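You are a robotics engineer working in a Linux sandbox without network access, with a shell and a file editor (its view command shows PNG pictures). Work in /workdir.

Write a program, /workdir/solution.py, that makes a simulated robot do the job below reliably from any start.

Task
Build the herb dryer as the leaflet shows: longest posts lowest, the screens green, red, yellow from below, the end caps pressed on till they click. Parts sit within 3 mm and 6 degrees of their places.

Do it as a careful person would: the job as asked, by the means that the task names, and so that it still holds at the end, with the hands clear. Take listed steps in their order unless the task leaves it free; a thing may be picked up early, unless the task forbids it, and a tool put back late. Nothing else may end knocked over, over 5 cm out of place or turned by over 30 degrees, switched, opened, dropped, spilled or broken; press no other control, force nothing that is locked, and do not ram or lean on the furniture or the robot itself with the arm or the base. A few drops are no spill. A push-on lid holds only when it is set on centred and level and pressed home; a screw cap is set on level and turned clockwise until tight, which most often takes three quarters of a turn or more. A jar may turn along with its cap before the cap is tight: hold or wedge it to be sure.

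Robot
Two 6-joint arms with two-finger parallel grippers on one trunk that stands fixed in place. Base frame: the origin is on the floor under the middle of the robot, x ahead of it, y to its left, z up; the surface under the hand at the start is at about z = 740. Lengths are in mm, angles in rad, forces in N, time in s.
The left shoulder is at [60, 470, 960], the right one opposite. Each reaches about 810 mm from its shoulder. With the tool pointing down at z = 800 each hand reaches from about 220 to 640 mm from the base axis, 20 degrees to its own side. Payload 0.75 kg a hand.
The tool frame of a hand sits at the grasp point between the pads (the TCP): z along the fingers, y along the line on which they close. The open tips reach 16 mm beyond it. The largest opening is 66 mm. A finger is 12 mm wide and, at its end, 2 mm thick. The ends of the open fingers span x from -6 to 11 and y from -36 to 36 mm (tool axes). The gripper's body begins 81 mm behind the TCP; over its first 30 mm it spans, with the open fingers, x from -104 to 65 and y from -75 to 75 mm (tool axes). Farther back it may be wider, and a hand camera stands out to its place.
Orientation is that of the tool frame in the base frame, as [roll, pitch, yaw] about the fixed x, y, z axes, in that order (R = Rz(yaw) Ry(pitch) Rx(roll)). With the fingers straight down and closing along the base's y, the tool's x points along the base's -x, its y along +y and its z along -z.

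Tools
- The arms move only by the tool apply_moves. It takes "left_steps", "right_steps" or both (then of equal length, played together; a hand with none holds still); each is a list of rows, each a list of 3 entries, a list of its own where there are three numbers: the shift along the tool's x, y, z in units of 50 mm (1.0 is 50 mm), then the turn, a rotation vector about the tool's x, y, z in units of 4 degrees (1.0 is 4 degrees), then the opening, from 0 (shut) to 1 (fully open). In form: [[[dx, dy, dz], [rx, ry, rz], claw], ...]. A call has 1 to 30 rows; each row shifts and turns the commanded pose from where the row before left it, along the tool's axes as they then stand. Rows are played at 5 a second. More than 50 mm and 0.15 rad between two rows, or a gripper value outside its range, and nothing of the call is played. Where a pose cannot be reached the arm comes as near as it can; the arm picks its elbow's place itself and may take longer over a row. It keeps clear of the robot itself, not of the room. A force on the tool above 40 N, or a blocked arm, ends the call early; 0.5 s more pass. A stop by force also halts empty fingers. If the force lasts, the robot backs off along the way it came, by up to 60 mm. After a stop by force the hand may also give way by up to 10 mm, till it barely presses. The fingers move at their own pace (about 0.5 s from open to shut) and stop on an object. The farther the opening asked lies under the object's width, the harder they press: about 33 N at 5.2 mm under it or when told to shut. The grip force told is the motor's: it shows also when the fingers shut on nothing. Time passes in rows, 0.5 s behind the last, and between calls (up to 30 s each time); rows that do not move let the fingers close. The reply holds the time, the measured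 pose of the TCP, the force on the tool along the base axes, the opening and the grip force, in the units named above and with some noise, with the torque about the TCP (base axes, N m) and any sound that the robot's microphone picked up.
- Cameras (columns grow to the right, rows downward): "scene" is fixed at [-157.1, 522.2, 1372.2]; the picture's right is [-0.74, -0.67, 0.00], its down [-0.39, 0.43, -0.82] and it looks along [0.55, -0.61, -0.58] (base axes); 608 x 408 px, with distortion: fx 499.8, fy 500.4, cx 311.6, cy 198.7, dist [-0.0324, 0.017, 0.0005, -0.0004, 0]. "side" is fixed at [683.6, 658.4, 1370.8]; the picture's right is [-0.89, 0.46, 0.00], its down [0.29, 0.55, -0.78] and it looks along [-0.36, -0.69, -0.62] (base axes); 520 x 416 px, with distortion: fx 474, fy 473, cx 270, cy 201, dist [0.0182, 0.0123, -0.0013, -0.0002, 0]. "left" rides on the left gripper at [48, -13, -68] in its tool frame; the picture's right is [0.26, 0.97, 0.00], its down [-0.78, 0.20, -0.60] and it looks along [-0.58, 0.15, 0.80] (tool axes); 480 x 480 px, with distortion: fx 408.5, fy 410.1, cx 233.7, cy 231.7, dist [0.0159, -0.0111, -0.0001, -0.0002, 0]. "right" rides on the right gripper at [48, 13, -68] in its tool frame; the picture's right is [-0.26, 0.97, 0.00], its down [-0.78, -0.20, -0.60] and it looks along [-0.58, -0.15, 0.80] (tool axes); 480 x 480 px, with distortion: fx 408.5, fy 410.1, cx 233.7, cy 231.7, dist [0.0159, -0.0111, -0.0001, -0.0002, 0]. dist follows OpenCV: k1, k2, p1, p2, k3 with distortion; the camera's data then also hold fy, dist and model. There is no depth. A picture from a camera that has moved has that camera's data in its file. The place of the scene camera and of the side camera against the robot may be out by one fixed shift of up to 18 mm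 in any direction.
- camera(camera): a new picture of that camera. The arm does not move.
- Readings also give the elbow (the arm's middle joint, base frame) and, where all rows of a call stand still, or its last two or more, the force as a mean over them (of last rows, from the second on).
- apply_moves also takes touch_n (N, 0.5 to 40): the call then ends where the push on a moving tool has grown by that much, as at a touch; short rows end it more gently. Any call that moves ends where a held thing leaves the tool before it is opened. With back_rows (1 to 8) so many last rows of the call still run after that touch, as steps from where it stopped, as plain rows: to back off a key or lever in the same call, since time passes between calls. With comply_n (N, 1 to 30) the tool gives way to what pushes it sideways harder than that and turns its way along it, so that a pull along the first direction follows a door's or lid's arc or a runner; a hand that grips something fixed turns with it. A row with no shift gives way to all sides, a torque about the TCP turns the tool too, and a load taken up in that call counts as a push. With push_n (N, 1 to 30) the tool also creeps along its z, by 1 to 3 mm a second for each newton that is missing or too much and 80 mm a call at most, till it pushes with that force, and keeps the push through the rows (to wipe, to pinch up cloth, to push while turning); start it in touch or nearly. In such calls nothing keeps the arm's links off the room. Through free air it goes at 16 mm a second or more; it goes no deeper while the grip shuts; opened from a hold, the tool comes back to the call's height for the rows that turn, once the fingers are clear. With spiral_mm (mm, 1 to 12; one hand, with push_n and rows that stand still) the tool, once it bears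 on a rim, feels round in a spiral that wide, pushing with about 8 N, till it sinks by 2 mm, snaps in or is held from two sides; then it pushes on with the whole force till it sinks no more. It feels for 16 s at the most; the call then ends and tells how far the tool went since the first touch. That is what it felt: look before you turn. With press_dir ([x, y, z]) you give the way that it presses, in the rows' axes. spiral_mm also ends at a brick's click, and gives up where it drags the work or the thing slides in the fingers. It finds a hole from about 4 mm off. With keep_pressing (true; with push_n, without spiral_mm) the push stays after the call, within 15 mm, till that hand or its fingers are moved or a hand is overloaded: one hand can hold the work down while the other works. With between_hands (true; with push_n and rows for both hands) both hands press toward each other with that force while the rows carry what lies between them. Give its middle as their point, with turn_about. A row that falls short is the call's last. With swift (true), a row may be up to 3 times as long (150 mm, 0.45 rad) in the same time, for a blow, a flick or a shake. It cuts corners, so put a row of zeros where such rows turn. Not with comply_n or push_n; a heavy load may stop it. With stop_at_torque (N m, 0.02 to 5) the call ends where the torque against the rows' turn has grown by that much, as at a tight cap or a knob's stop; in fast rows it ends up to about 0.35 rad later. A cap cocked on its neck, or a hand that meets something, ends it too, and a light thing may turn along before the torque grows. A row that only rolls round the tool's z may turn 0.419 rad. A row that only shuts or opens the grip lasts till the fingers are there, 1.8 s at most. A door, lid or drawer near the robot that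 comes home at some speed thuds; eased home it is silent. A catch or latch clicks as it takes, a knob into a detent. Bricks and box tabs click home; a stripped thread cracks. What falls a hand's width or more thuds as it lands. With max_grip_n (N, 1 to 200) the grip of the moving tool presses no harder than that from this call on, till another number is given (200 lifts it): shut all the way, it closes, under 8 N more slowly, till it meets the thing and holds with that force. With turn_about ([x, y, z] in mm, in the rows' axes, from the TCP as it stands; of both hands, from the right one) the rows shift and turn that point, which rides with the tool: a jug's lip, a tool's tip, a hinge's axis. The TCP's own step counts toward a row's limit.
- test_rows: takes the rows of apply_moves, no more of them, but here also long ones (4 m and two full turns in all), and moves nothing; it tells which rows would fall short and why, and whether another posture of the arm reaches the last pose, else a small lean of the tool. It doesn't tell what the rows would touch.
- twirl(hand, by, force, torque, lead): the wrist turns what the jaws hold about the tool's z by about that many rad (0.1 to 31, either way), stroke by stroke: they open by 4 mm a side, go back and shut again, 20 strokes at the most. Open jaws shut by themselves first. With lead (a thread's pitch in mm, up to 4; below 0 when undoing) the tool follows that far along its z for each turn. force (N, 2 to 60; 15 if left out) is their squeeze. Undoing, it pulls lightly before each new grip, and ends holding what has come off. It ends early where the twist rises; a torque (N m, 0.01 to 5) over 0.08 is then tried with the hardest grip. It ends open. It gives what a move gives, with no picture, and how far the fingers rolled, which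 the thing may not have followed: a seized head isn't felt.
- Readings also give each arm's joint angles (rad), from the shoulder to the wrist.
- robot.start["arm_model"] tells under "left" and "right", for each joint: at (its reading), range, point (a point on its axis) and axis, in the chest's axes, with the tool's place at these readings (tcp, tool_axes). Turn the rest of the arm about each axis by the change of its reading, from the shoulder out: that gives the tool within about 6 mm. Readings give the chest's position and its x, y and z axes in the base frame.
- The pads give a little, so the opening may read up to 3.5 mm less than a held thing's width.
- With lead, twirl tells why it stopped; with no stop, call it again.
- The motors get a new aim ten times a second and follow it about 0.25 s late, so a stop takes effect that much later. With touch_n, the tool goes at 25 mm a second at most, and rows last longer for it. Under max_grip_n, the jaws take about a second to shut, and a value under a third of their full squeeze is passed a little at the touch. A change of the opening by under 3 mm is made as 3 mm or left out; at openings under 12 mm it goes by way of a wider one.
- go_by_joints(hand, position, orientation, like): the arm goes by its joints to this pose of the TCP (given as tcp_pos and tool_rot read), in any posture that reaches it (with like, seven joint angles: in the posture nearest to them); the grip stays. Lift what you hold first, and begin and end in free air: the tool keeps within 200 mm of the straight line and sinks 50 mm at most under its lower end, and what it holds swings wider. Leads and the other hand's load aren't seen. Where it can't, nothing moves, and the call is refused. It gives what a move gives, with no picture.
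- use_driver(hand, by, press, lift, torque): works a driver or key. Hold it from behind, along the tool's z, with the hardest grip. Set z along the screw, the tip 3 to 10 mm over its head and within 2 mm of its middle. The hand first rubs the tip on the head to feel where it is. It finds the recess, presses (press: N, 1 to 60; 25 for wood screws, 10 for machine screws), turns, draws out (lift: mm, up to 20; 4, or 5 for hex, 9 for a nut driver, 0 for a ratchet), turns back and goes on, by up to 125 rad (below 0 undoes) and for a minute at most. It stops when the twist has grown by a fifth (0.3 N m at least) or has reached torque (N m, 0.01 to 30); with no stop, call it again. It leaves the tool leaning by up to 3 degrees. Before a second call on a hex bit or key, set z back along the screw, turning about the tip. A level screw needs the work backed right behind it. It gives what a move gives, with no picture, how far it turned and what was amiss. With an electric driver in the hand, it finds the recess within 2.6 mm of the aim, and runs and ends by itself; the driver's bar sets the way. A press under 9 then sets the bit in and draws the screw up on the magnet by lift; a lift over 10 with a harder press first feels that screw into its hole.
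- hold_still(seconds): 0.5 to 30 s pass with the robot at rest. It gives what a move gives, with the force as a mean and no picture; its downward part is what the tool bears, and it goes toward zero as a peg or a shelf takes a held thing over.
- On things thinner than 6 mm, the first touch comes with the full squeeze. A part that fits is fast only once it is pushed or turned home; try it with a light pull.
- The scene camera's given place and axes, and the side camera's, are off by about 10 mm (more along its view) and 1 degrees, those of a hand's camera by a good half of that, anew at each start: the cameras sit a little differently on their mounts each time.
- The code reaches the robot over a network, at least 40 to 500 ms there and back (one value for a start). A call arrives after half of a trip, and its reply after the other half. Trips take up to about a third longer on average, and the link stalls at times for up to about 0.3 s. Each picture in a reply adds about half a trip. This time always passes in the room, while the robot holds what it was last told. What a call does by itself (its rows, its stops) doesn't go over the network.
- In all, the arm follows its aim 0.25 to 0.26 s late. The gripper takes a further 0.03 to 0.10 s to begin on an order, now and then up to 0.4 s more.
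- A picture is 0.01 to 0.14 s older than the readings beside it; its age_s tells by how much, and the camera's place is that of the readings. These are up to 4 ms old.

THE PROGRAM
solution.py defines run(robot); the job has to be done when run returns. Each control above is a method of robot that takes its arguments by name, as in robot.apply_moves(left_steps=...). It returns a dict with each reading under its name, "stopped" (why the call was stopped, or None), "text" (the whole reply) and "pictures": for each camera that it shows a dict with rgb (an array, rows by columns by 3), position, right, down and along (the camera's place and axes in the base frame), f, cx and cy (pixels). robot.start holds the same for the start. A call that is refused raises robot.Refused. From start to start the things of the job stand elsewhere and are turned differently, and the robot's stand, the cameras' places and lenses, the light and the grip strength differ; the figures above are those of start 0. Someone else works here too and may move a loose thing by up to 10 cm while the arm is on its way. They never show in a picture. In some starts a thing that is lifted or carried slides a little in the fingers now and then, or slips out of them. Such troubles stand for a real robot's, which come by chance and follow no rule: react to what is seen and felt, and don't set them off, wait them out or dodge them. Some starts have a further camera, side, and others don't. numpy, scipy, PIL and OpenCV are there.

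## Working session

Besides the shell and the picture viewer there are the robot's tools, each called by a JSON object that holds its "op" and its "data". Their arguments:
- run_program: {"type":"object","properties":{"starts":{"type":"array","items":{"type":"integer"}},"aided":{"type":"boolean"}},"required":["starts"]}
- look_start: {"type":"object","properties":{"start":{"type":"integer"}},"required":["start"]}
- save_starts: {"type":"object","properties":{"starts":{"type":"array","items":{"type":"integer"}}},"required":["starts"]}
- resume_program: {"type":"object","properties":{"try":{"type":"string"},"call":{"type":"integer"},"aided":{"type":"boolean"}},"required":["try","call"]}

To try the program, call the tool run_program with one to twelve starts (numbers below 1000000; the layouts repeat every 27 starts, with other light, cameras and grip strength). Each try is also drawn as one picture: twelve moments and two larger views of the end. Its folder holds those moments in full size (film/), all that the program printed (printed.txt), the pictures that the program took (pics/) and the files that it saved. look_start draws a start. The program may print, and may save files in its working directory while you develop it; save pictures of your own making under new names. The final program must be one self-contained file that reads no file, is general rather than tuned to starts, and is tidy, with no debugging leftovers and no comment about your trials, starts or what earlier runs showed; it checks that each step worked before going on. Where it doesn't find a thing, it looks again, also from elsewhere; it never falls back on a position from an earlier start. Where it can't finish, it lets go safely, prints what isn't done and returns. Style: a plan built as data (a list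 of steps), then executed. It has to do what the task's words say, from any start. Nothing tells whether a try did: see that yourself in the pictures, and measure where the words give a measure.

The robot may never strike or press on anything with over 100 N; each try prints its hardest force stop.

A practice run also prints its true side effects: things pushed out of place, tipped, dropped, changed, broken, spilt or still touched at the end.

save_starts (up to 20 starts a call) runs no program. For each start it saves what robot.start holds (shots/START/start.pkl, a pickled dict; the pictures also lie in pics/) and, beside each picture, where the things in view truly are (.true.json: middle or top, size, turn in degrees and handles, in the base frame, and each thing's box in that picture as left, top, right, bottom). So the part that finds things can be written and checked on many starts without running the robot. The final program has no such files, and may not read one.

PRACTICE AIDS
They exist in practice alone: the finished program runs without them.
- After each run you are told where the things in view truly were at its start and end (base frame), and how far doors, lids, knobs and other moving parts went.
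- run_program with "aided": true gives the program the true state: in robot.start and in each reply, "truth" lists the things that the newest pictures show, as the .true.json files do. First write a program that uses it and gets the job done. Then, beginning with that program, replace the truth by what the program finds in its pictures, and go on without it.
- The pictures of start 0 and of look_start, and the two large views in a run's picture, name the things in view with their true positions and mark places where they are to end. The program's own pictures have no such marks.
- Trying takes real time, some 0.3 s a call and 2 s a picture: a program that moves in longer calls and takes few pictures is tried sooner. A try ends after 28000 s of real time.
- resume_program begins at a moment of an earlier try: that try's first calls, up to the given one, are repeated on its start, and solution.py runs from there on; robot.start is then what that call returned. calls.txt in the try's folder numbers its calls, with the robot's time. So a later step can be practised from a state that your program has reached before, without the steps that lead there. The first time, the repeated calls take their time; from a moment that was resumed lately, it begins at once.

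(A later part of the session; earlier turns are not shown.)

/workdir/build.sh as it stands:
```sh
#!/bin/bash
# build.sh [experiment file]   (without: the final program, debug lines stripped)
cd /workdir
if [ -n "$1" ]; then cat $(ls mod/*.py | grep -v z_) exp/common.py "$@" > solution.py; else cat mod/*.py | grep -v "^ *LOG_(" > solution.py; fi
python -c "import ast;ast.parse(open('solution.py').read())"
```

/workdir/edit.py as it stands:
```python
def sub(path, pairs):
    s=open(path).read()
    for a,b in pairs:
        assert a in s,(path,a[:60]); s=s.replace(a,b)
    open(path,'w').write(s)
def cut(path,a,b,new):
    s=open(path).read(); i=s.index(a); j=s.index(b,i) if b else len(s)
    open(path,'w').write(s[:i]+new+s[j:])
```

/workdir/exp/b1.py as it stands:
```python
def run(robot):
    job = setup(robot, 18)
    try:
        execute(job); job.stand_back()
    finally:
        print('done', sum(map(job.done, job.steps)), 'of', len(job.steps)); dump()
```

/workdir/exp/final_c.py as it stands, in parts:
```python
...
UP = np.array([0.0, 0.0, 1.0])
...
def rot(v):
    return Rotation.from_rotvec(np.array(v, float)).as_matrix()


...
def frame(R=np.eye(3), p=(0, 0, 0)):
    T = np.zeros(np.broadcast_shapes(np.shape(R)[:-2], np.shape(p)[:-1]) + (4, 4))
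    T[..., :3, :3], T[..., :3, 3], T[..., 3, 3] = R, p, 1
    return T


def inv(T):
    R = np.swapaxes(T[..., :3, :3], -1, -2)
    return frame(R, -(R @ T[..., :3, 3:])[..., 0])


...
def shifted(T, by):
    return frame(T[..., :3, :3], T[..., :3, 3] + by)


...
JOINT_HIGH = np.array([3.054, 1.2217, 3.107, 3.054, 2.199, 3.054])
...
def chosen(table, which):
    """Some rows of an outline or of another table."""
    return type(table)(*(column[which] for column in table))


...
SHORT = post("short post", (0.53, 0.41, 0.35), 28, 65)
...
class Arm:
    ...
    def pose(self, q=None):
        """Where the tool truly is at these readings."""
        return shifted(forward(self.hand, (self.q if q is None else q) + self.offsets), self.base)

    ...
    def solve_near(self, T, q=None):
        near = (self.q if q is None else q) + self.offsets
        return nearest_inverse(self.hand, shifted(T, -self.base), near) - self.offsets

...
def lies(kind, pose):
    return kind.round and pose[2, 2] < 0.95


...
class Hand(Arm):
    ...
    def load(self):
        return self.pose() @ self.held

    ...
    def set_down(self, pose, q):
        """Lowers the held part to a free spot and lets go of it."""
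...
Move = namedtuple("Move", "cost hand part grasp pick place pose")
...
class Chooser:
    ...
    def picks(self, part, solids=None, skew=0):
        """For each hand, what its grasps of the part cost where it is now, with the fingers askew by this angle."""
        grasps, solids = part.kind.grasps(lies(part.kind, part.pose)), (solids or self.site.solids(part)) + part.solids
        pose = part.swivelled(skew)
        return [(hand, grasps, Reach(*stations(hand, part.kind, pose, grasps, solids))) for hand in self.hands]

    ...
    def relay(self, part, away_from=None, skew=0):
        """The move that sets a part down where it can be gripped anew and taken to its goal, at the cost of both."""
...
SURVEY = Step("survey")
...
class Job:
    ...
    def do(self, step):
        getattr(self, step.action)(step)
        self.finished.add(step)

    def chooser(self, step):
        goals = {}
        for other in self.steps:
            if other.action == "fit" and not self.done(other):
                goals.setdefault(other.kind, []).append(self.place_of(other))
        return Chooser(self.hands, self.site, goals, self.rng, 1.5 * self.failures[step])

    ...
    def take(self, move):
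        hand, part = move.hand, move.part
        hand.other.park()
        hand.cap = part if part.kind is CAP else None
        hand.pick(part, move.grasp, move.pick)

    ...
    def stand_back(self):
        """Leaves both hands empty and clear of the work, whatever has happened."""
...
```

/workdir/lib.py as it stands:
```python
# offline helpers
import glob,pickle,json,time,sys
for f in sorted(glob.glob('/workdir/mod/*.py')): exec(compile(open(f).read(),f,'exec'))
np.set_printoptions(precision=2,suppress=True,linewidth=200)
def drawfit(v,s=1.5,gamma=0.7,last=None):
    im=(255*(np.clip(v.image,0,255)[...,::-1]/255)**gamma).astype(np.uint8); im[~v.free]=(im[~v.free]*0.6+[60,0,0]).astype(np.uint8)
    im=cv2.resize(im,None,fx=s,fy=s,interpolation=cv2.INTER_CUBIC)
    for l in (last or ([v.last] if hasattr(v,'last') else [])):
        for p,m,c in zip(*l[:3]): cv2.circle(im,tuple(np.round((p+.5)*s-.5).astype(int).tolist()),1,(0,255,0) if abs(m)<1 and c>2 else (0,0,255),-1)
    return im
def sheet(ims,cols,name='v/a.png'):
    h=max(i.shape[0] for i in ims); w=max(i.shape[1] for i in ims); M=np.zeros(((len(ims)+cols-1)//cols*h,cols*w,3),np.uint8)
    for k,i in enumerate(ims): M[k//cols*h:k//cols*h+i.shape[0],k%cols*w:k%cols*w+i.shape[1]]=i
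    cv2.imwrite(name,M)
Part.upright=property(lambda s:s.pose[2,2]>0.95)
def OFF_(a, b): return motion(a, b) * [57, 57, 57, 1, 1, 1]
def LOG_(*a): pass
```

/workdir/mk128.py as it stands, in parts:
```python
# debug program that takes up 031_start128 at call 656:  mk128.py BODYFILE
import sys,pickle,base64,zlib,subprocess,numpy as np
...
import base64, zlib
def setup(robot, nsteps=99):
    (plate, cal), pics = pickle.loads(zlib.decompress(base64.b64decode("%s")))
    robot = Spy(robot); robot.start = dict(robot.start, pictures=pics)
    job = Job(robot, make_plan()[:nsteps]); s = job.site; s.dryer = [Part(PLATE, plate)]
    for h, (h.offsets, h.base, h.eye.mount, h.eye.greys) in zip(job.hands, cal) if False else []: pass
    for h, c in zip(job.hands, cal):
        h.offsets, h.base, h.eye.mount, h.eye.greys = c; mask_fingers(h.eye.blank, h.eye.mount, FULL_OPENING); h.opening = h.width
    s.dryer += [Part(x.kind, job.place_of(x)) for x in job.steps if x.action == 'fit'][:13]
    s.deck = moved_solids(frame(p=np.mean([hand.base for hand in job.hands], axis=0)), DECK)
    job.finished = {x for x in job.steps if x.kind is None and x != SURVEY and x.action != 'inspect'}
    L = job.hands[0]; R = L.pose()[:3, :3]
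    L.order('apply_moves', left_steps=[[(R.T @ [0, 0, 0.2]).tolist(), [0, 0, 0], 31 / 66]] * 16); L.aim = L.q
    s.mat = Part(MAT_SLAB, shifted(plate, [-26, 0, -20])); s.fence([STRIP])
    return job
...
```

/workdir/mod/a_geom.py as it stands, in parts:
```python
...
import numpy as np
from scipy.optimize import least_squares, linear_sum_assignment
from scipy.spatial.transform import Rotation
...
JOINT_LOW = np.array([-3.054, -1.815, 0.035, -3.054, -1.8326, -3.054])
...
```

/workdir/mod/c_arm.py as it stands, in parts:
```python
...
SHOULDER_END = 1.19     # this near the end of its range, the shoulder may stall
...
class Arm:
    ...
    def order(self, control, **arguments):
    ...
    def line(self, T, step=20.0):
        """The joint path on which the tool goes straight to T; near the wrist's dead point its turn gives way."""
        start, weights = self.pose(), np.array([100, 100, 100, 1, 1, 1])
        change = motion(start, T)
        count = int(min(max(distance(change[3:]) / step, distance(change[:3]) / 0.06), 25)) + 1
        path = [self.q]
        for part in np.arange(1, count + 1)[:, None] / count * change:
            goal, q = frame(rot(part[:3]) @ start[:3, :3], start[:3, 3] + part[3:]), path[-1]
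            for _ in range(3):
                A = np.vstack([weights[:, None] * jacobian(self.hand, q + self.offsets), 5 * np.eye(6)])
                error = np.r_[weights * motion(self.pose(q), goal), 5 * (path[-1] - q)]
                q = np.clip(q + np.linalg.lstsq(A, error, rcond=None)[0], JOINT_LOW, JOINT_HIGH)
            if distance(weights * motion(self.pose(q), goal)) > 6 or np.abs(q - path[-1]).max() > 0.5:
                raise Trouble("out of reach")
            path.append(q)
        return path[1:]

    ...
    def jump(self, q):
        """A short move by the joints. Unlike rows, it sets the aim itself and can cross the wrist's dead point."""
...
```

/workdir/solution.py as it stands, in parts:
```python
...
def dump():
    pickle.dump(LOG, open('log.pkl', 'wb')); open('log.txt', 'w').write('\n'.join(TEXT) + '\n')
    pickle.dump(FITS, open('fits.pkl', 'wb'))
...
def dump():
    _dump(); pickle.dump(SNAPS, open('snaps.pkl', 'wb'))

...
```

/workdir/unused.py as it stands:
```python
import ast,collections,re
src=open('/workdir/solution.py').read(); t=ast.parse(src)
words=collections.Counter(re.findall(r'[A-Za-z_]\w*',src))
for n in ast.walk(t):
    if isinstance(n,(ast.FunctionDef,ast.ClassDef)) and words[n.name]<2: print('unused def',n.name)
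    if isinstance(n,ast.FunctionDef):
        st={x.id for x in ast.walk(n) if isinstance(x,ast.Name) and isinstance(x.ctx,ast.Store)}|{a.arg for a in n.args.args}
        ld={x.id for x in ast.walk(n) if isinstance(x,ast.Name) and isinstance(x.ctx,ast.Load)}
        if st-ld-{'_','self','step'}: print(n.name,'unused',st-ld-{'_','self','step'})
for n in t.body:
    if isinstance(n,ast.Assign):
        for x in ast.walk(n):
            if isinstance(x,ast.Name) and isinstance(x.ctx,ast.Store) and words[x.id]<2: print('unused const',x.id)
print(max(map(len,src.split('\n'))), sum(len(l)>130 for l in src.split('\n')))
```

```bash
cd /workdir && grep -v "^ *[0-9]* *[0-9.]*   - \|views" runs/038_start128/log.txt | cut -c1-260 | head -70
```

```text
   3 1179.2 TROUBLE the left arm is not where it was sent
  57 1263.7 table [200. 200. 200. 172.  68.  68.  68.  68.  68.  68.  68.  68.  72.  76.  76.  80. 200. 200. 200. 200.]
  57 1263.7 dryer 0.86 [ 0.   0.   0.   0.  -0.1  0.7]
  57 1263.7   end 0.79 211.67 [-0.5 -0.5 -0.   1.7 -1.4  0.2]
  57 1263.7   end 0.80 271.34 [-0.7  0.1  0.6  1.  -1.4  0.5]
  57 1263.7   end 0.85 243.93 [-0.2  0.9  0.2  0.2 -0.7 -0.2]
  57 1263.7   + yellow screen
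  57 1263.7   + muslin cover
  57 1263.7   + end cap
  57 1263.7   + end cap
  57 1263.7   + end cap
  57 1263.7   + end cap
  57 1263.7 guess short post [630.3  48.9 750. ] [1. 0. 0.]
  65 1308.3   + short post
  65 1308.3 relay 33.42
  65 1308.3 == short post left cost 33.42 [631.2  52.6 749.3] up [1. 0. 0.] to [446.5 169.2 762. ] [1.  0.2 0. ] tilt 130 [-11.8   0.   16.6] 42.00 [-0.7  1.2  0.8  0.4  0.6 -0.9] [-0.8  0.7  1.8  1.1  0.6 -2. ]
  69 1333.0 pick 0.81 75.08 [ 0.9  0.  -1.1]
  71 1335.9 at [-1.3 -0.5 -1.1]
  74 1340.7 width 19.10 -0.20
  76 1342.0 load 0.67 119.13 [ 0.8 -0.1  0.9 -1.5 -0.1  1.4]
  80 1348.5 load 0.78 118.53 [ 0.   0.2 -0.   0.  -0.1  0. ]
  83 1352.5   set [-0.2 -0.1  0.1  0.7 -0.3 -0.3] [-4.9  4.3  1.9]
  84 1353.3   set [-0.   0.2 -0.1  0.2 -0.1 -0.9] [-3.3  4.3  2.7]
  86 1356.3 == short post left cost 12.29 [478.5 175.9 762. ] up [1.  0.2 0. ] to [ 407.2 -208.3  906. ] [0. 0. 1.] tilt 60 [-6.9  0.  25. ] 38.00 [-0.5  1.1  0.7 -0.4  1.6 -0.7] [-1.1  1.   0.7  0.   0.3 -0.2]
  91 1366.2 pick 0.81 120.55 [-0.3 -0.8 -3.6]
  96 1372.1 at [ 0.2  0.1 -0.9]
  99 1376.8 width 19.30 -0.01
 101 1378.1 load 0.86 128.93 [ 0.1  1.4 -0.2  0.5  0.  -0.8]
 106 1387.5 load 0.86 129.08 [ 0.2  2.7 -0.4  0.7  0.2 -0.7]
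 106 1387.5 goal 0.86 84.28 [-0.5  1.9  1. ] [ 0.1 -0.1  0.1]
 107 1388.7 hover 0 [-0.   0.5  0.3  0.5 -0.3 14.2]
 108 1389.5   down [-0.4 -0.   0.   0.1 -0.1  9.6] [  6.4 -14.1  -2.4]
 109 1390.3   down [-1.2 -0.5 -0.7 -2.1 -0.9  7.6] [  6.3 -13.9  -0.9]
 110 1391.1   down [-1.8 -1.3 -0.7 -1.4 -0.9  7.4] [  5.1 -12.2  -0.9]
 111 1391.9   down [-2.2 -1.5 -0.6 -1.2  0.4  1.4] [  3.7 -12.5  -2.1]
 112 1392.8   seat [ 0.3 -0.1  0.1  0.   1.9 -1.1] [-5.6 13.4  2.4]
 114 1394.1 load 0.83 128.96 [-0.   0.2  0.   0.   0.  -0. ]
 114 1394.1 goal 0.82 99.38 [0.6 1.4 0.2] [-0.1 -0.   0.2]
 114 1394.1   seen [ 0.6  0.1  0.  -1.1  2.2 -0.2]
 118 1398.8   end 0.89 114.94 [1.  0.3 0.  1.4 1.4 0.5]
```

```bash
cd /workdir && python - <<'E'
from edit import sub
sub('mk128.py',[("""    L.order('apply_moves', left_steps=[[(R.T @ [0, 0, 0.2]).tolist(), [0, 0, 0], 31 / 66]] * 16); L.aim = L.q
""","""    if shut:
        L.order('apply_moves', left_steps=[[[0, 0, 0], [0, 0, 0], 0]] * 2, max_grip_n=14); L.order('hold_still', seconds=0.5)
        L.order('apply_moves', left_steps=[[[0, 0, 0], [0, 0, 0], 31 / 66]] * 2)
    L.order('apply_moves', left_steps=[[(R.T @ [0, 0, 0.2]).tolist(), [0, 0, 0], 31 / 66]] * 16); L.jump(L.q + [0, -0.1, 0.1, 0, 0, 0])
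"""),("nsteps=99)","nsteps=99, shut=False)")])
E
sed 's/setup(robot, 18)/setup(robot, 18, True)/' exp/b1.py > exp/b2.py; python mk128.py exp/b2.py
```

```text
(no output)
```

{"op": "resume_program", "data": {"try": "031_start128", "call": 656, "aided": true}}

```text
start 128: the program ran to its end; ended at 1813 s after 335 calls; force stops 0; side effects: none; picture: runs/039_start128/film.png
truly, at the start (base frame, mm): long post middle [540.0, -12.0, 794.0], turned -90.0 degrees; long post middle [460.0, -320.0, 794.0], turned -90.0 degrees; long post middle [380.0, 40.0, 794.0], turned -90.0 degrees; long post middle [460.0, -268.0, 794.0], turned -90.0 degrees; green drying screen middle [360.0, 165.0, 769.0], turned -90.0 degrees; medium post middle [582.0, -315.0, 787.0], turned 173.0 degrees; medium post middle [370.0, -52.0, 787.0], turned 90.0 degrees; medium post middle [534.0, -256.0, 787.0], turned -82.0 degrees; medium post middle [493.0, -16.0, 787.0], turned -112.0 degrees; red drying screen middle [510.0, -445.0, 769.0], turned -90.0 degrees; short post middle [638.0, -269.0, 755.0], turned -93.0 degrees; short post middle [643.0, 46.0, 750.0], turned 92.0 degrees; short post middle [318.0, -273.0, 784.0], turned -139.0 degrees; short post middle [438.0, -22.0, 784.0], turned 74.0 degrees; yellow drying screen middle [510.0, 165.0, 769.0], turned -90.0 degrees; muslin cover middle [360.0, -445.0, 773.0], turned -90.0 degrees
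truly, at the end (base frame, mm): long post middle [506.0, -70.0, 814.0], turned -63.0 degrees; long post middle [414.0, -210.0, 814.0], turned -78.0 degrees; long post middle [414.0, -70.0, 814.0], turned -106.0 degrees; long post middle [506.0, -210.0, 814.0], turned -126.0 degrees; green drying screen middle [461.0, -140.0, 837.0], turned -90.0 degrees; medium post middle [506.0, -70.0, 881.0], turned -156.0 degrees; medium post middle [506.0, -210.0, 881.0], turned 129.0 degrees; medium post middle [414.0, -210.0, 881.0], turned 3.0 degrees; medium post middle [414.0, -70.0, 881.0], turned -89.0 degrees; red drying screen middle [460.0, -141.0, 897.0], turned -90.0 degrees; short post middle [414.0, -70.0, 938.0], turned -127.0 degrees; short post middle [644.0, 5.0, 750.0], turned 92.0 degrees; short post middle [506.0, -211.0, 938.0], turned -166.0 degrees; short post middle [506.0, -71.0, 938.0], turned 118.0 degrees; yellow drying screen middle [360.0, 165.0, 769.0], turned -90.0 degrees; muslin cover middle [360.0, -445.0, 773.0], turned -90.0 degrees
fit short post: no hand can bring the short post to its place
fit short post: no hand can bring the short post to its place
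fit short post: no hand can bring the short post to its place
fit short post: no hand can bring the short post to its place
fit short post: no hand can bring the short post to its place
done 17 of 18
```

```bash
cd /workdir && r=$(ls -d runs/*_start128 | tail -1); echo $r; grep -v "^ *[0-9]* *[0-9.]*   - \|views\|  + \|  end \|down\|goal" $r/log.txt | cut -c1-260 | head -50
```

```text
runs/039_start128
  58 1265.9 table [200. 200. 200. 200.  68.  68.  68.  68.  68.  68.  68.  68.  72.  76.  76.  80. 200. 200. 200. 200.]
  58 1265.9 dryer 0.86 [ 0.   0.   0.  -0.  -0.3  0.6]
  58 1265.9 guess short post [633.5   6.9 750. ] [1. 0. 0.]
  68 1314.7 TROUBLE no hand can bring the short post to its place
 123 1410.4 table [200. 200. 200. 200.  68.  68.  68.  68.  68.  68.  68.  68.  76.  76.  76.  80. 200. 200. 200. 200.]
 123 1410.4 dryer 0.86 [ 0.  -0.   0.  -0.1 -0.   0.4]
 123 1410.4 TROUBLE no hand can bring the short post to its place
 175 1503.0 table [200. 200. 200. 200.  68.  68.  68.  68.  68.  68.  68.  68.  76.  76.  76.  80. 200. 200. 200. 200.]
 175 1503.0 dryer 0.86 [ 0.   0.  -0.   0.  -0.5  0.3]
 175 1503.0 TROUBLE no hand can bring the short post to its place
 227 1602.2 table [200. 200. 200. 200.  68.  68.  68.  68.  68.  68.  68.  68.  76.  76.  76.  80. 200. 200. 200. 200.]
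 227 1602.2 dryer 0.87 [ 0.   0.   0.  -0.3  0.   0.4]
 227 1602.2 TROUBLE no hand can bring the short post to its place
 280 1702.0 table [200. 200. 200. 200.  68.  68.  68.  68.  68.  68.  68.  68.  76.  76.  80.  80. 200. 200. 200. 200.]
 280 1702.0 dryer 0.84 [ 0.   0.  -0.  -0.2 -0.   0.4]
 280 1702.0 TROUBLE no hand can bring the short post to its place
 332 1797.5 table [200. 200. 200. 200.  68.  68.  68.  68.  68.  68.  68.  68.  76.  76.  80.  80. 200. 200. 200. 200.]
 332 1797.5 dryer 0.84 [ 0.   0.   0.  -0.4  0.1  0.6]
```

```bash
cd /workdir && cp exp/final_c.py solution.py && diff -r old_mod_ctx10 mod | head -80 && cat > exp/b3.py <<'E'
def run(robot):
    job = setup(robot, 18); L = job.hands[0]; s = job.site
    try:
        job.do(SURVEY); step = job.steps[-1]
        post = next(p for p in s.loose if p.kind is SHORT)
        # the straight grasp at the end of the shoulder's range
        keep = JOINT_HIGH[1]; JOINT_HIGH[1] = 1.24
        move = job.chooser(step).relay(post); JOINT_HIGH[1] = keep
        np.set_printoptions(precision=3); print('straight', move.cost, move.pick)
        np.set_printoptions(precision=1)
        try:
            job.take(move); L.set_down(move.pose, move.place); print('straight ok')
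        except Trouble as e:
            print('straight', e); job.do(SURVEY); post = next(p for p in s.loose if p.kind is SHORT)
            move = job.chooser(step).relay(post, skew=-0.5); job.take(move); L.set_down(move.pose, move.place); print('-0.5 ok')
        for skew in (0.35, -0.5, 0.65, -0.65, 0.5, -0.35):
            post = next(p for p in s.loose if p.kind is SHORT)
            if not lies(SHORT, post.pose): print('stands'); break
            c = job.chooser(step)
            hand, grasps, reach = c.picks(post, skew=skew)[0]
            tilt = np.degrees(np.arccos(-grasps.pose[:, 2, 2]))
            cost = reach.cost + grasps.cost + 100 * (tilt < 119) + 100 * (grasps.cost - 2 - 6 * abs(skew) < 1.4)
            b = cost.argmin(); pose = post.pose
            move = Move(cost[b], hand, post, chosen(grasps, b), reach.q[b], None, pose)
            try:
                job.take(move); back = shifted(L.load(), (762 - L.load()[2, 3]) * UP)
                L.set_down(back, L.solve_near(back @ inv(L.held))); print(skew, 'ok')
            except Trouble as e:
                print(skew, e); job.do(SURVEY)
        job.stand_back()
    except Exception: print(traceback.format_exc()[-600:])
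    finally: dump()
E
python mk128.py exp/b3.py
```

```text
diff -r old_mod_ctx10/c_arm.py mod/c_arm.py
10a11
> SHOULDER_END = 1.19     # this near the end of its range, the shoulder may stall
144,145c145,147
<         best = np.argmin(((moves @ J.T - error) ** 2 + 0.5 * doubt ** 2).sum(1))
<         self.follow([self.q + moves[best]], free)
---
>         costs = ((moves @ J.T - error) ** 2 + 0.5 * doubt ** 2).sum(1)
>         costs[moves[:, 1] > max(SHOULDER_END - self.q[1], 0)] = np.inf
>         self.follow([self.q + moves[costs.argmin()]], free)
diff -r old_mod_ctx10/e_plan.py mod/e_plan.py
49c49,50
<             + 0.35 / np.maximum(q[..., 2] - 0.2, 0.01) + 0.5 * np.abs(q[..., 3]) + 0.15 * np.abs(q[..., 5]))
---
>             + 0.35 / np.maximum(q[..., 2] - 0.2, 0.01) + 0.5 * np.abs(q[..., 3]) + 0.15 * np.abs(q[..., 5])
>             + 150 * np.maximum(q[..., 1] - SHOULDER_END + 0.02, 0))
diff -r old_mod_ctx10/g_hand.py mod/g_hand.py
146a147,150
>         lying = lies(part.kind, part.pose)
>         if lying and self.pose()[2, 3] > T[2, 3] + 4:
>             self.rise()
>             raise Trouble("the fingers do not get down to the %s" % part.kind.name)
149c153
<         lying, along, across = lies(part.kind, part.pose), part.pose[:3, 2], self.pose()[:3, 1]
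---
>         along, across = part.pose[:3, 2], self.pose()[:3, 1]
diff -r old_mod_ctx10/h_choose.py mod/h_choose.py
8c8
< SKEWS = (0.2, -0.2, 0.35, -0.35)
---
> SKEWS = (0.2, -0.2, 0.35, -0.35, 0.5, -0.5, 0.65, -0.65)
37a38,39
>         if skew:
>             grasps = grasps._replace(opening=grasps.opening + 20 * abs(skew), cost=grasps.cost + 2 + 6 * abs(skew))
84c86
<             move = cheapest([move._replace(cost=move.cost + 4), self.relay(parts[best])])
---
>             move = cheapest([move._replace(cost=move.cost + 4), self.relay(parts[best]), self.askew(parts[best])])
119,120c121,129
<         skews = [skew for skew in SKEWS if lies(part.kind, part.pose) and within_reach(self.picks(part, skew=skew))]
<         return cheapest(self.relay(part, skew=skew) for skew in skews[:2] if abs(skew) == abs(skews[0]))
---
>         return self.askew(part)
> 
>     def askew(self, part):
>         """The relay of a lying part with the fingers askew to it, where that grips it better than a straight grasp."""
>         if not lies(part.kind, part.pose):
>             return cheapest([])
>         skew = min((0, *SKEWS), key=lambda skew: min((reach.cost + grasps.cost).min()
>                                                      for _, grasps, reach in self.picks(part, skew=skew)))
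>         return self.relay(part, skew=skew) if skew else cheapest([])
```

{"op": "resume_program", "data": {"try": "031_start128", "call": 656, "aided": true}}

```text
start 128: the program ran to its end; ended at 1663 s after 279 calls; force stops 0; side effects: none; picture: runs/040_start128/film.png
truly, at the start (base frame, mm): long post middle [540.0, -12.0, 794.0], turned -90.0 degrees; long post middle [460.0, -320.0, 794.0], turned -90.0 degrees; long post middle [380.0, 40.0, 794.0], turned -90.0 degrees; long post middle [460.0, -268.0, 794.0], turned -90.0 degrees; green drying screen middle [360.0, 165.0, 769.0], turned -90.0 degrees; medium post middle [582.0, -315.0, 787.0], turned 173.0 degrees; medium post middle [370.0, -52.0, 787.0], turned 90.0 degrees; medium post middle [534.0, -256.0, 787.0], turned -82.0 degrees; medium post middle [493.0, -16.0, 787.0], turned -112.0 degrees; red drying screen middle [510.0, -445.0, 769.0], turned -90.0 degrees; short post middle [638.0, -269.0, 755.0], turned -93.0 degrees; short post middle [643.0, 46.0, 750.0], turned 92.0 degrees; short post middle [318.0, -273.0, 784.0], turned -139.0 degrees; short post middle [438.0, -22.0, 784.0], turned 74.0 degrees; yellow drying screen middle [510.0, 165.0, 769.0], turned -90.0 degrees; muslin cover middle [360.0, -445.0, 773.0], turned -90.0 degrees
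truly, at the end (base frame, mm): long post middle [506.0, -70.0, 814.0], turned -63.0 degrees; long post middle [414.0, -210.0, 814.0], turned -78.0 degrees; long post middle [414.0, -70.0, 814.0], turned -106.0 degrees; long post middle [506.0, -210.0, 814.0], turned -126.0 degrees; green drying screen middle [461.0, -140.0, 837.0], turned -90.0 degrees; medium post middle [506.0, -70.0, 881.0], turned -156.0 degrees; medium post middle [506.0, -211.0, 881.0], turned 129.0 degrees; medium post middle [414.0, -210.0, 881.0], turned 3.0 degrees; medium post middle [414.0, -70.0, 881.0], turned -89.0 degrees; red drying screen middle [460.0, -141.0, 897.0], turned -90.0 degrees; short post middle [414.0, -70.0, 938.0], turned -127.0 degrees; short post middle [320.0, 18.0, 762.0], turned 7.0 degrees; short post middle [506.0, -211.0, 938.0], turned -166.0 degrees; short post middle [506.0, -71.0, 938.0], turned 118.0 degrees; yellow drying screen middle [360.0, 165.0, 769.0], turned -90.0 degrees; muslin cover middle [360.0, -445.0, 773.0], turned -90.0 degrees
straight 36.273814745046515 [-0.696  1.214  0.631  0.32   0.719 -0.999]
straight the left arm is not where it was sent
-0.5 ok
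0.35 ok
-0.5 ok
0.65 ok
-0.65 ok
0.5 ok
-0.35 ok
```

```bash
cd /workdir && cp exp/final_c.py solution.py; r=$(ls -d runs/*_start128 | tail -1); echo $r; grep -v "^ *[0-9]* *[0-9.]*   - \|views\|  + \|  end \|down\|goal\|  set \|table\|dryer" $r/log.txt | cut -c1-240 | head -70
```

```text
runs/040_start128
  55 1261.0 guess short post [630.3  48.9 750. ] [1. 0. 0.]
  63 1305.8 relay 36.27
  63 1305.8 == short post left cost 36.27 [631.3  52.1 748.8] up [ 1.  0. -0.] to [324.6  18.2 762. ] [0.8 0.6 0. ] tilt 125 [-13.9   0.   16.6] 31.00 [-0.7  1.2  0.6  0.3  0.7 -1. ] [-1.2  0.9  1.1  0.5  1.3 -2.1]
  68 1327.6 pick 0.88 79.87 [ 1.3 -0.1 -0.9]
 124 1420.8 relay 37.30
 124 1420.8 == short post left cost 37.30 [633.3  50.2 748.9] up [1. 0. 0.] to [284.4  45.1 762. ] [ 0.1 -1.   0. ] tilt 125 [-13.9   0.   16.6] 48.00 [-0.6  1.2  0.7 -0.1  0.6 -0.2] [-1.   0.6  1.9 -1.3  0.3  1.7]
 130 1448.0 pick 0.90 93.46 [-0.9  1.4 -1. ]
 133 1451.7 at [-0.6 -0.3  0.1]
 136 1456.8 width 18.90 -0.49
 138 1458.1 load 0.74 111.06 [-0.1  0.8 -0.2  0.4 -0.2 -0.5]
 143 1466.8 load 0.75 111.61 [ 0.1 -0.1  0.  -0.2 -0.1  0.3]
 149 1475.1 == short post left cost 10.30 [288.   11.7 762. ] up [ 0.1 -1.   0. ] to [284.6  44.1 762. ] [ 0.1 -1.   0. ] tilt 120 [-12.6   0.   13.8] 45.00 [-1.1  0.5  1.9 -0.2  0.1  0.2] None
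 153 1482.2 pick 0.88 84.30 [ 2.8  0.7 -1.2]
 156 1486.3 at [0.3 0.2 0.8]
 159 1491.5 width 18.90 0.36
 161 1492.8 load 0.75 129.96 [ 0.1 -1.3  0.2  0.5  0.1 -0.5]
 164 1495.7 load 0.78 124.26 [-0.1  2.  -0.3  1.1 -0.2 -0.3]
 170 1503.3 == short post left cost 10.77 [298.8  14.2 763.2] up [ 0.5 -0.9  0. ] to [284.1  43.1 762. ] [ 0.5 -0.9  0. ] tilt 120 [-9.1  0.   7.7] 48.00 [-0.9  0.6  1.9 -1.1  0.4 -1.6] None
 175 1514.1 pick 0.85 120.42 [ 0.9  0.5 -0. ]
 179 1519.1 at [-0.5 -0.9  0.2]
 182 1524.8 width 19.10 -0.50
 184 1526.1 load 0.89 90.25 [-0.  -1.7  0.4  2.1 -0.4 -1.2]
 187 1528.9 load 0.87 90.03 [ 0.  -1.  -0.1 -1.1 -0.   0.5]
 193 1536.8 == short post left cost 12.00 [294.3   9.3 761.8] up [-0. -1. -0.] to [295.4  41.8 762. ] [-0. -1. -0.] tilt 120 [-12.6   0.   13.8] 51.00 [-1.1  0.6  1.9  0.3  0.1 -0.5] None
 198 1547.2 pick 0.95 99.13 [-0.5  0.6 -0.4]
 200 1550.2 at [ 0.  -0.6 -1.5]
 203 1555.6 width 18.90 0.64
 205 1556.9 load 0.76 140.08 [-0.1  0.2 -0.3  5.2 -0.2 -3.5]
 208 1559.7 load 0.76 140.08 [-0.   0.1  0.   0.7  0.1  0.6]
 214 1567.4 == short post left cost 11.84 [299.5  16.5 762.2] up [ 0.6 -0.8  0. ] to [280.2  42.7 762. ] [ 0.6 -0.8  0. ] tilt 120 [-9.1  0.   7.7] 51.00 [-0.9  0.6  1.9 -1.   0.4 -1.7] None
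 219 1578.1 pick 0.86 117.76 [ 0.8 -1.   0.7]
 221 1581.4 at [-0.6  0.3 -0.7]
 224 1586.2 width 19.10 -0.64
 226 1587.5 load 0.91 94.83 [ 0.1 -1.1  0.1  1.2 -0.4 -1.1]
 229 1590.3 load 0.91 92.69 [-0.1 -0.6  0.  -1.   0.3  0.4]
 235 1598.1 == short post left cost 11.00 [290.4  11.5 761.2] up [-0. -1. -0.] to [291.1  44.  762. ] [-0. -1. -0.] tilt 120 [-12.6   0.   13.8] 48.00 [-1.1  0.6  1.9 -0.2  0.2  0.1] None
 240 1608.9 pick 0.89 95.24 [ 0.8 -0.4 -1.1]
 242 1612.5 at [-0.8 -1.  -1.4]
 245 1617.5 width 18.90 0.51
 247 1618.8 load 0.79 125.59 [ 0.2  0.5  0.2  2.  -0.1 -1.9]
 250 1621.6 load 0.77 125.59 [-0.1  0.1 -0.1  0.8  0.1  0.7]
 256 1629.4 == short post left cost 10.17 [301.1  16.5 761.9] up [ 0.5 -0.9 -0. ] to [285.8  45.2 762. ] [ 0.5 -0.9 -0. ] tilt 120 [-12.6   0.   13.8] 45.00 [-1.   0.6  1.9 -0.9  0.3  1.2] None
 260 1636.3 pick 0.88 83.75 [11.   6.1 -0.2]
 262 1640.1 at [-0.4 -0.2 -1.2]
 265 1645.4 width 19.10 -0.35
 267 1646.7 load 0.77 125.60 [ 0.2  0.3  0.4 -1.4 -0.   0.8]
 270 1649.5 load 0.78 125.60 [ 0.1  0.2  0.1  1.2 -0.1  0.7]
```

```bash
cd /workdir && cat > t75.py <<'E'
from lib import *
L=pickle.load(open(f'runs/{sys.argv[1]}/log.pkl','rb'))
np.set_printoptions(precision=3,suppress=True,linewidth=200)
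h=sys.argv[4] if len(sys.argv)>4 else 'left'
for i in range(int(sys.argv[2]),int(sys.argv[3])):
    n,k,r=L[i]; rows=k.get(h+'_steps')
    s=''
    if rows:
        T=np.eye(4)
        for a,b,c in rows: T=T@frame(rot(np.radians(4*np.array(b))),50*np.array(a))
        R=Rotation.from_euler('xyz',r[h+'_tool_rot']).as_matrix(); s='%d rows, shift %s'%(len(rows),(R@T[:3,:3].T@T[:3,3]).round(1))
    print(i,n,s,r[h+'_tcp_pos'],np.delete(r[h+'_joint angles'],2),r[h+'_contact_force'],'SHORT'*('out of reach' in r['text']))
E
python t75.py 040_start128 63 74; echo; python t75.py 040_start128 127 139
```

```text
63 apply_moves 20 rows, shift [  21.  -127.1 -100.9] [625.6, 58.3, 839.3] [ 0.684  1.056  0.707 -0.278  0.78   0.939] [-0.1, 0.0, 1.5] 
64 apply_moves 1 rows, shift [ -2.6   2.4 -31.2] [624.3, 59.6, 810.7] [ 0.686  1.096  0.719 -0.297  0.745  0.974] [3.8, -1.8, 1.5] 
65 apply_moves 2 rows, shift [0. 0. 0.] [622.9, 60.0, 806.6] [ 0.686  1.1    0.723 -0.291  0.742  0.967] [-4.0, 3.6, 0.8] 
66 hold_still  [622.8, 60.0, 806.3] [ 0.686  1.1    0.723 -0.291  0.742  0.967] [-4.0, 3.8, 1.8] 

127 apply_moves 2 rows, shift [0. 0. 0.] [627.8, 54.7, 806.5] [0.621 1.094 0.742 0.056 0.661 0.194] [-4.9, 2.5, 0.3] 
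128 hold_still  [627.8, 54.8, 806.3] [0.621 1.094 0.742 0.056 0.661 0.194] [-3.7, 2.5, 1.7] Traceback (most recent call last):
  File "/workdir/t75.py", line 12, in <module>
    print(i,n,s,r[h+'_tcp_pos'],np.delete(r[h+'_joint angles'],2),r[h+'_contact_force'],'SHORT'*('out of reach' in r['text']))
                ~^^^^^^^^^^^^^^
KeyError: 'left_tcp_pos'
Traceback (most recent call last):
  File "/workdir/t75.py", line 12, in <module>
    print(i,n,s,r[h+'_tcp_pos'],np.delete(r[h+'_joint angles'],2),r[h+'_contact_force'],'SHORT'*('out of reach' in r['text']))
                ~^^^^^^^^^^^^^^
KeyError: 'left_tcp_pos'
```

```bash
cd /workdir && sed -i "s/^    s=''/    s=''\n    if n=='camera': continue/" t75.py && python t75.py 040_start128 66 74; echo; python t75.py 040_start128 128 140; echo; python t75.py 038_start128 66 80
```

```text
66 hold_still  [622.8, 60.0, 806.3] [ 0.686  1.1    0.723 -0.291  0.742  0.967] [-4.0, 3.8, 1.8] 
68 apply_moves 4 rows, shift [  3.   -6.7 -26.6] [624.5, 56.1, 777.0] [ 0.693  1.18   0.665 -0.328  0.726  1.016] [-10.8, 10.3, 2.3] 
69 apply_moves 3 rows, shift [  0.8  -2.9 -10.6] [631.6, 48.1, 792.4] [ 0.698  1.19   0.607 -0.335  0.735  1.026] [-18.7, 17.3, 6.8] 
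70 hold_still  [632.0, 47.8, 793.4] [ 0.698  1.19   0.606 -0.335  0.735  1.026] [-19.4, 16.9, 6.5] 
71 hold_still  [632.1, 47.5, 793.8] [ 0.698  1.19   0.604 -0.335  0.735  1.026] [-18.8, 14.8, 5.3] 
72 apply_moves 3 rows, shift [ 12.9 -12.3 100.8] [631.6, 45.4, 837.6] [ 0.7    1.134  0.565 -0.297  0.826  0.97 ] [-2.3, 1.5, -3.6] 
73 go_by_joints  [627.6, 138.4, 925.2] [ 0.586  0.819  0.838 -0.232  0.977  0.738] [11.9, -7.7, -0.5] 

128 hold_still  [627.8, 54.8, 806.3] [0.621 1.094 0.742 0.056 0.661 0.194] [-3.7, 2.5, 1.7] 
130 apply_moves 3 rows, shift [  1.3  -6.6 -20.1] [629.6, 51.2, 784.5] [0.628 1.143 0.724 0.031 0.614 0.237] [-10.4, 6.8, 2.5] 
131 apply_moves 4 rows, shift [ -3.6   2.2 -19. ] [629.6, 51.4, 772.5] [0.63  1.162 0.73  0.028 0.586 0.241] [0.4, -0.5, 1.8] 
132 apply_moves 1 rows, shift [-0.3 -0.6 -1.9] [629.6, 50.7, 770.5] [0.63  1.168 0.73  0.031 0.579 0.239] [2.8, -2.2, 2.0] 
133 apply_moves 2 rows, shift [0. 0. 0.] [628.1, 52.1, 766.4] [0.63  1.171 0.731 0.026 0.581 0.25 ] [-9.9, 7.6, 2.5] 
134 hold_still  [628.1, 52.1, 766.4] [0.63  1.171 0.73  0.026 0.583 0.25 ] [-9.5, 6.8, 3.6] 
135 apply_moves 5 rows, shift [ 5.8 -4.  66.1] [626.8, 50.9, 801.2] [0.63  1.101 0.752 0.033 0.63  0.241] [13.5, -9.2, -3.3] 
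136 hold_still  [626.5, 51.2, 801.4] [0.63  1.1   0.754 0.033 0.632 0.241] [11.5, -9.4, -3.9] 
138 apply_moves 7 rows, shift [-21.4  16.2 226.7] [606.4, 66.0, 1034.2] [0.632 0.627 0.974 0.033 0.649 0.241] [9.6, -7.1, 2.0] 
139 apply_moves 14 rows, shift [-311.1  -13.6 -146.4] [294.3, 52.1, 896.4] [ 0.955  0.222  2.063  1.056  0.295 -1.361] [3.5, -5.1, -3.0] 

66 apply_moves 2 rows, shift [0. 0. 0.] [624.8, 56.1, 807.3] [ 0.691  1.066  0.82  -0.374  0.611  0.85 ] [-3.5, 1.2, 2.0] 
67 hold_still  [624.6, 56.0, 807.0] [ 0.693  1.066  0.82  -0.374  0.611  0.85 ] [-2.5, 2.1, 1.9] 
69 apply_moves 4 rows, shift [  3.1  -4.9 -25.7] [626.3, 53.6, 777.7] [ 0.696  1.134  0.789 -0.412  0.576  0.899] [-9.8, 8.1, 2.5] 
70 apply_moves 3 rows, shift [ -0.3  -1.2 -11.7] [626.3, 51.5, 766.1] [ 0.696  1.166  0.764 -0.408  0.567  0.901] [-10.1, 8.5, 3.8] 
71 apply_moves 2 rows, shift [0. 0. 0.] [627.2, 50.0, 766.2] [ 0.698  1.175  0.747 -0.41   0.578  0.901] [-9.9, 8.7, 3.9] 
72 hold_still  [627.2, 49.8, 766.3] [ 0.7    1.176  0.745 -0.41   0.578  0.901] [-10.0, 8.4, 2.7] 
73 apply_moves 5 rows, shift [ 5.1 -4.5 63.3] [626.8, 49.0, 801.7] [ 0.7    1.108  0.759 -0.38   0.628  0.864] [11.0, -10.3, -4.3] 
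74 hold_still  [626.6, 49.1, 801.8] [ 0.702  1.107  0.761 -0.379  0.628  0.864] [9.2, -8.6, -3.5] 
76 apply_moves 7 rows, shift [-11.7   9.5 189.1] [613.7, 59.0, 993.2] [ 0.7    0.75   0.852 -0.309  0.763  0.773] [9.8, -8.0, 1.4] 
77 apply_moves 11 rows, shift [-149.1  115.4 -191.8] [466.6, 174.8, 808.6] [ 0.829  0.578  1.77  -0.97   0.654  1.868] [5.9, -5.0, -4.0] 
78 hold_still  [466.3, 174.9, 808.8] [ 0.829  0.576  1.772 -0.97   0.654  1.868] [4.9, -5.3, -3.9] 
```

```bash
cd /workdir && grep -n "^from\|^import" mod/a_geom.py && python - <<'E'
from edit import sub
import re
sub('mod/c_arm.py',[
('''SHOULDER_END = 1.19     # this near the end of its range, the shoulder may stall
''','''SHOULDER_END = 1.19     # this near the end of its range, the shoulder may stall
USABLE_HIGH = np.where(np.arange(6) == 1, SHOULDER_END, JOINT_HIGH)
'''),
('''                q = np.clip(q + np.linalg.lstsq(A, error, rcond=None)[0], JOINT_LOW, JOINT_HIGH)
''','''                q = q + lsq_linear(A, error, (JOINT_LOW - q, USABLE_HIGH - q), "bvls").x
'''),
('''near the wrist's dead point its turn gives way."""''','''near the wrist's dead point its turn gives way."""'''),
('''        costs[moves[:, 1] > max(SHOULDER_END - self.q[1], 0)] = np.inf
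''','''        costs[(moves > np.maximum(USABLE_HIGH - self.q, 0)).any(1)] = np.inf
''')])
sub('mod/e_plan.py',[('+ 150 * np.maximum(q[..., 1] - SHOULDER_END + 0.02, 0))','+ 250 * np.maximum(q[..., 1] - SHOULDER_END + 0.02, 0))')])
sub('mod/a_geom.py',[('least_squares, linear_sum_assignment','least_squares, linear_sum_assignment, lsq_linear')])
s=open('exp/b3.py').read()
s=s.replace("for skew in (0.35, -0.5, 0.65, -0.65, 0.5, -0.35):","for skew in ():").replace("keep = JOINT_HIGH[1]; JOINT_HIGH[1] = 1.24","keep = JOINT_HIGH[1]; JOINT_HIGH[1] = 1.24")
open('exp/b4.py','w').write(s)
E
python mk128.py exp/b4.py
```

```text
7:from collections import namedtuple
8:from itertools import product
10:import cv2
11:import numpy as np
12:from scipy.optimize import least_squares, linear_sum_assignment
13:from scipy.spatial.transform import Rotation
```

{"op": "resume_program", "data": {"try": "031_start128", "call": 656, "aided": true}}

```text
start 128: the program ran to its end; ended at 1357 s after 88 calls; force stops 0; side effects: none; picture: runs/041_start128/film.png
truly, at the start (base frame, mm): long post middle [540.0, -12.0, 794.0], turned -90.0 degrees; long post middle [460.0, -320.0, 794.0], turned -90.0 degrees; long post middle [380.0, 40.0, 794.0], turned -90.0 degrees; long post middle [460.0, -268.0, 794.0], turned -90.0 degrees; green drying screen middle [360.0, 165.0, 769.0], turned -90.0 degrees; medium post middle [582.0, -315.0, 787.0], turned 173.0 degrees; medium post middle [370.0, -52.0, 787.0], turned 90.0 degrees; medium post middle [534.0, -256.0, 787.0], turned -82.0 degrees; medium post middle [493.0, -16.0, 787.0], turned -112.0 degrees; red drying screen middle [510.0, -445.0, 769.0], turned -90.0 degrees; short post middle [638.0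, -269.0, 755.0], turned -93.0 degrees; short post middle [643.0, 46.0, 750.0], turned 92.0 degrees; short post middle [318.0, -273.0, 784.0], turned -139.0 degrees; short post middle [438.0, -22.0, 784.0], turned 74.0 degrees; yellow drying screen middle [510.0, 165.0, 769.0], turned -90.0 degrees; muslin cover middle [360.0, -445.0, 773.0], turned -90.0 degrees
truly, at the end (base frame, mm): long post middle [506.0, -70.0, 814.0], turned -63.0 degrees; long post middle [414.0, -210.0, 814.0], turned -78.0 degrees; long post middle [414.0, -70.0, 814.0], turned -106.0 degrees; long post middle [506.0, -210.0, 814.0], turned -126.0 degrees; green drying screen middle [461.0, -140.0, 837.0], turned -90.0 degrees; medium post middle [506.0, -70.0, 881.0], turned -156.0 degrees; medium post middle [506.0, -210.0, 881.0], turned 129.0 degrees; medium post middle [414.0, -210.0, 881.0], turned 3.0 degrees; medium post middle [414.0, -70.0, 881.0], turned -89.0 degrees; red drying screen middle [460.0, -141.0, 897.0], turned -90.0 degrees; short post middle [414.0, -70.0, 938.0], turned -127.0 degrees; short post middle [485.0, 166.0, 762.0], turned 126.0 degrees; short post middle [506.0, -211.0, 938.0], turned -166.0 degrees; short post middle [506.0, -71.0, 938.0], turned 118.0 degrees; yellow drying screen middle [360.0, 165.0, 769.0], turned -90.0 degrees; muslin cover middle [360.0, -445.0, 773.0], turned -90.0 degrees
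straight 36.006588606212716 [-0.655  1.194  0.649  0.138  0.706 -0.896]
straight ok
```

```bash
cd /workdir && cp exp/final_c.py solution.py; r=$(ls -d runs/*_start128 | tail -1); echo $r; grep -v "^ *[0-9]* *[0-9.]*   - \|views\|  + \|  end \|down\|goal\|  set \|table\|dryer" $r/log.txt | cut -c1-240 | head -20; python t75.py $(basename $r) 64 80
```

```text
runs/041_start128
  55 1261.2 guess short post [630.3  51.9 750. ] [1. 0. 0.]
  63 1305.6 relay 36.01
  63 1305.6 == short post left cost 36.01 [631.3  55.7 749.5] up [ 1.  0. -0.] to [448.9 148.9 762. ] [0.8 0.6 0. ] tilt 120 [-14.3   0.   17.8] 31.00 [-0.7  1.2  0.6  0.1  0.7 -0.9] [-0.8  0.8  1.4  0.6  0.9 -1.9]
  68 1327.9 pick 0.73 86.18 [ 1.3 -0.3 -1.5]
  70 1331.0 at [-1.3 -0.1 -1. ]
  73 1335.5 width 18.90 -0.00
  75 1336.7 load 0.72 143.33 [ 0.1  0.3 -0.  -3.2 -0.1 -3. ]
  79 1343.4 load 0.73 143.33 [0.  0.1 0.1 0.9 0.4 0.9]
64 apply_moves 3 rows, shift [ -3.2   2.8 -57.3] [624.5, 68.6, 812.0] [ 0.641  1.065  0.763 -0.11   0.726  0.855] [2.3, -1.7, 2.1] 
65 apply_moves 2 rows, shift [0. 0. 0.] [624.2, 68.9, 808.6] [ 0.641  1.066  0.771 -0.115  0.716  0.86 ] [3.2, -1.5, 2.4] 
66 hold_still  [623.8, 69.0, 808.0] [ 0.641  1.066  0.771 -0.115  0.716  0.86 ] [1.9, -3.0, 1.5] 
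68 apply_moves 4 rows, shift [  5.  -10.3 -25. ] [629.0, 61.0, 780.4] [ 0.651  1.157  0.689 -0.15   0.693  0.906] [-11.7, 10.3, 1.7] 
69 apply_moves 3 rows, shift [ -0.6  -3.5 -10.9] [629.0, 56.9, 769.7] [ 0.656  1.196  0.651 -0.152  0.696  0.908] [-12.4, 9.4, 3.7] 
70 apply_moves 2 rows, shift [0. 0. 0.] [630.6, 55.1, 775.6] [ 0.656  1.194  0.635 -0.152  0.703  0.902] [-7.7, 5.7, 3.4] 
71 hold_still  [630.6, 55.0, 775.6] [ 0.656  1.194  0.635 -0.152  0.703  0.902] [-3.8, 2.7, 3.7] 
72 apply_moves 5 rows, shift [ 9.3 -8.6 75.8] [629.9, 54.6, 811.9] [ 0.658  1.129  0.642 -0.141  0.763  0.887] [-1.8, 1.4, -3.2] 
73 hold_still  [630.1, 54.5, 813.2] [ 0.658  1.129  0.639 -0.141  0.764  0.887] [-1.0, 0.4, -3.5] 
75 apply_moves 7 rows, shift [-23.   18.1 226.4] [607.1, 71.2, 1046.1] [ 0.656  0.637  0.901 -0.134  0.749  0.883] [11.5, -8.1, 1.6] 
76 apply_moves 12 rows, shift [-134.7   80.1 -262.8] [470.6, 154.0, 817.1] [ 0.822  0.688  1.435 -0.543  0.986  1.812] [1.9, -0.8, 1.5] 
77 hold_still  [470.3, 154.2, 816.6] [ 0.824  0.688  1.436 -0.545  0.986  1.813] [1.8, -0.5, 1.6] 
79 apply_moves 4 rows, shift [ -0.6   1.9 -27.6] [468.6, 157.3, 790.5] [ 0.826  0.728  1.47  -0.586  0.922  1.874] [0.6, -1.2, 2.7] 
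```

```bash
cd /workdir && ./build.sh && cp solution.py exp/final_d.py && python unused.py; awk 'length>120' solution.py | head; grep -n "LOG_\|OFF_" solution.py | head; diff exp/final_c.py solution.py
```

```text
grasps unused {'lying'}
outline unused {'eye'}
120 0
12c12
< from scipy.optimize import least_squares, linear_sum_assignment
---
> from scipy.optimize import least_squares, linear_sum_assignment, lsq_linear
458a459,460
> SHOULDER_END = 1.19     # this near the end of its range, the shoulder may stall
> USABLE_HIGH = np.where(np.arange(6) == 1, SHOULDER_END, JOINT_HIGH)
576c578
<                 q = np.clip(q + np.linalg.lstsq(A, error, rcond=None)[0], JOINT_LOW, JOINT_HIGH)
---
>                 q = q + lsq_linear(A, error, (JOINT_LOW - q, USABLE_HIGH - q), "bvls").x
592,593c594,596
<         best = np.argmin(((moves @ J.T - error) ** 2 + 0.5 * doubt ** 2).sum(1))
<         self.follow([self.q + moves[best]], free)
---
>         costs = ((moves @ J.T - error) ** 2 + 0.5 * doubt ** 2).sum(1)
>         costs[(moves > np.maximum(USABLE_HIGH - self.q, 0)).any(1)] = np.inf
>         self.follow([self.q + moves[costs.argmin()]], free)
1011c1014,1015
<             + 0.35 / np.maximum(q[..., 2] - 0.2, 0.01) + 0.5 * np.abs(q[..., 3]) + 0.15 * np.abs(q[..., 5]))
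---
>             + 0.35 / np.maximum(q[..., 2] - 0.2, 0.01) + 0.5 * np.abs(q[..., 3]) + 0.15 * np.abs(q[..., 5])
>             + 250 * np.maximum(q[..., 1] - SHOULDER_END + 0.02, 0))
1542a1547,1550
>         lying = lies(part.kind, part.pose)
>         if lying and self.pose()[2, 3] > T[2, 3] + 4:
>             self.rise()
>             raise Trouble("the fingers do not get down to the %s" % part.kind.name)
1545c1553
<         lying, along, across = lies(part.kind, part.pose), part.pose[:3, 2], self.pose()[:3, 1]
---
>         along, across = part.pose[:3, 2], self.pose()[:3, 1]
1699c1707
< SKEWS = (0.2, -0.2, 0.35, -0.35)
---
> SKEWS = (0.2, -0.2, 0.35, -0.35, 0.5, -0.5, 0.65, -0.65)
1728a1737,1738
>         if skew:
>             grasps = grasps._replace(opening=grasps.opening + 20 * abs(skew), cost=grasps.cost + 2 + 6 * abs(skew))
1775c1785
<             move = cheapest([move._replace(cost=move.cost + 4), self.relay(parts[best])])
---
>             move = cheapest([move._replace(cost=move.cost + 4), self.relay(parts[best]), self.askew(parts[best])])
1809,1810c1819,1827
<         skews = [skew for skew in SKEWS if lies(part.kind, part.pose) and within_reach(self.picks(part, skew=skew))]
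<         return cheapest(self.relay(part, skew=skew) for skew in skews[:2] if abs(skew) == abs(skews[0]))
---
>         return self.askew(part)
> 
>     def askew(self, part):
>         """The relay of a lying part with the fingers askew to it, where that grips it better than a straight grasp."""
>         if not lies(part.kind, part.pose):
>             return cheapest([])
>         skew = min((0, *SKEWS), key=lambda skew: min((reach.cost + grasps.cost).min()
>                                                      for _, grasps, reach in self.picks(part, skew=skew)))
>         return self.relay(part, skew=skew) if skew else cheapest([])
```

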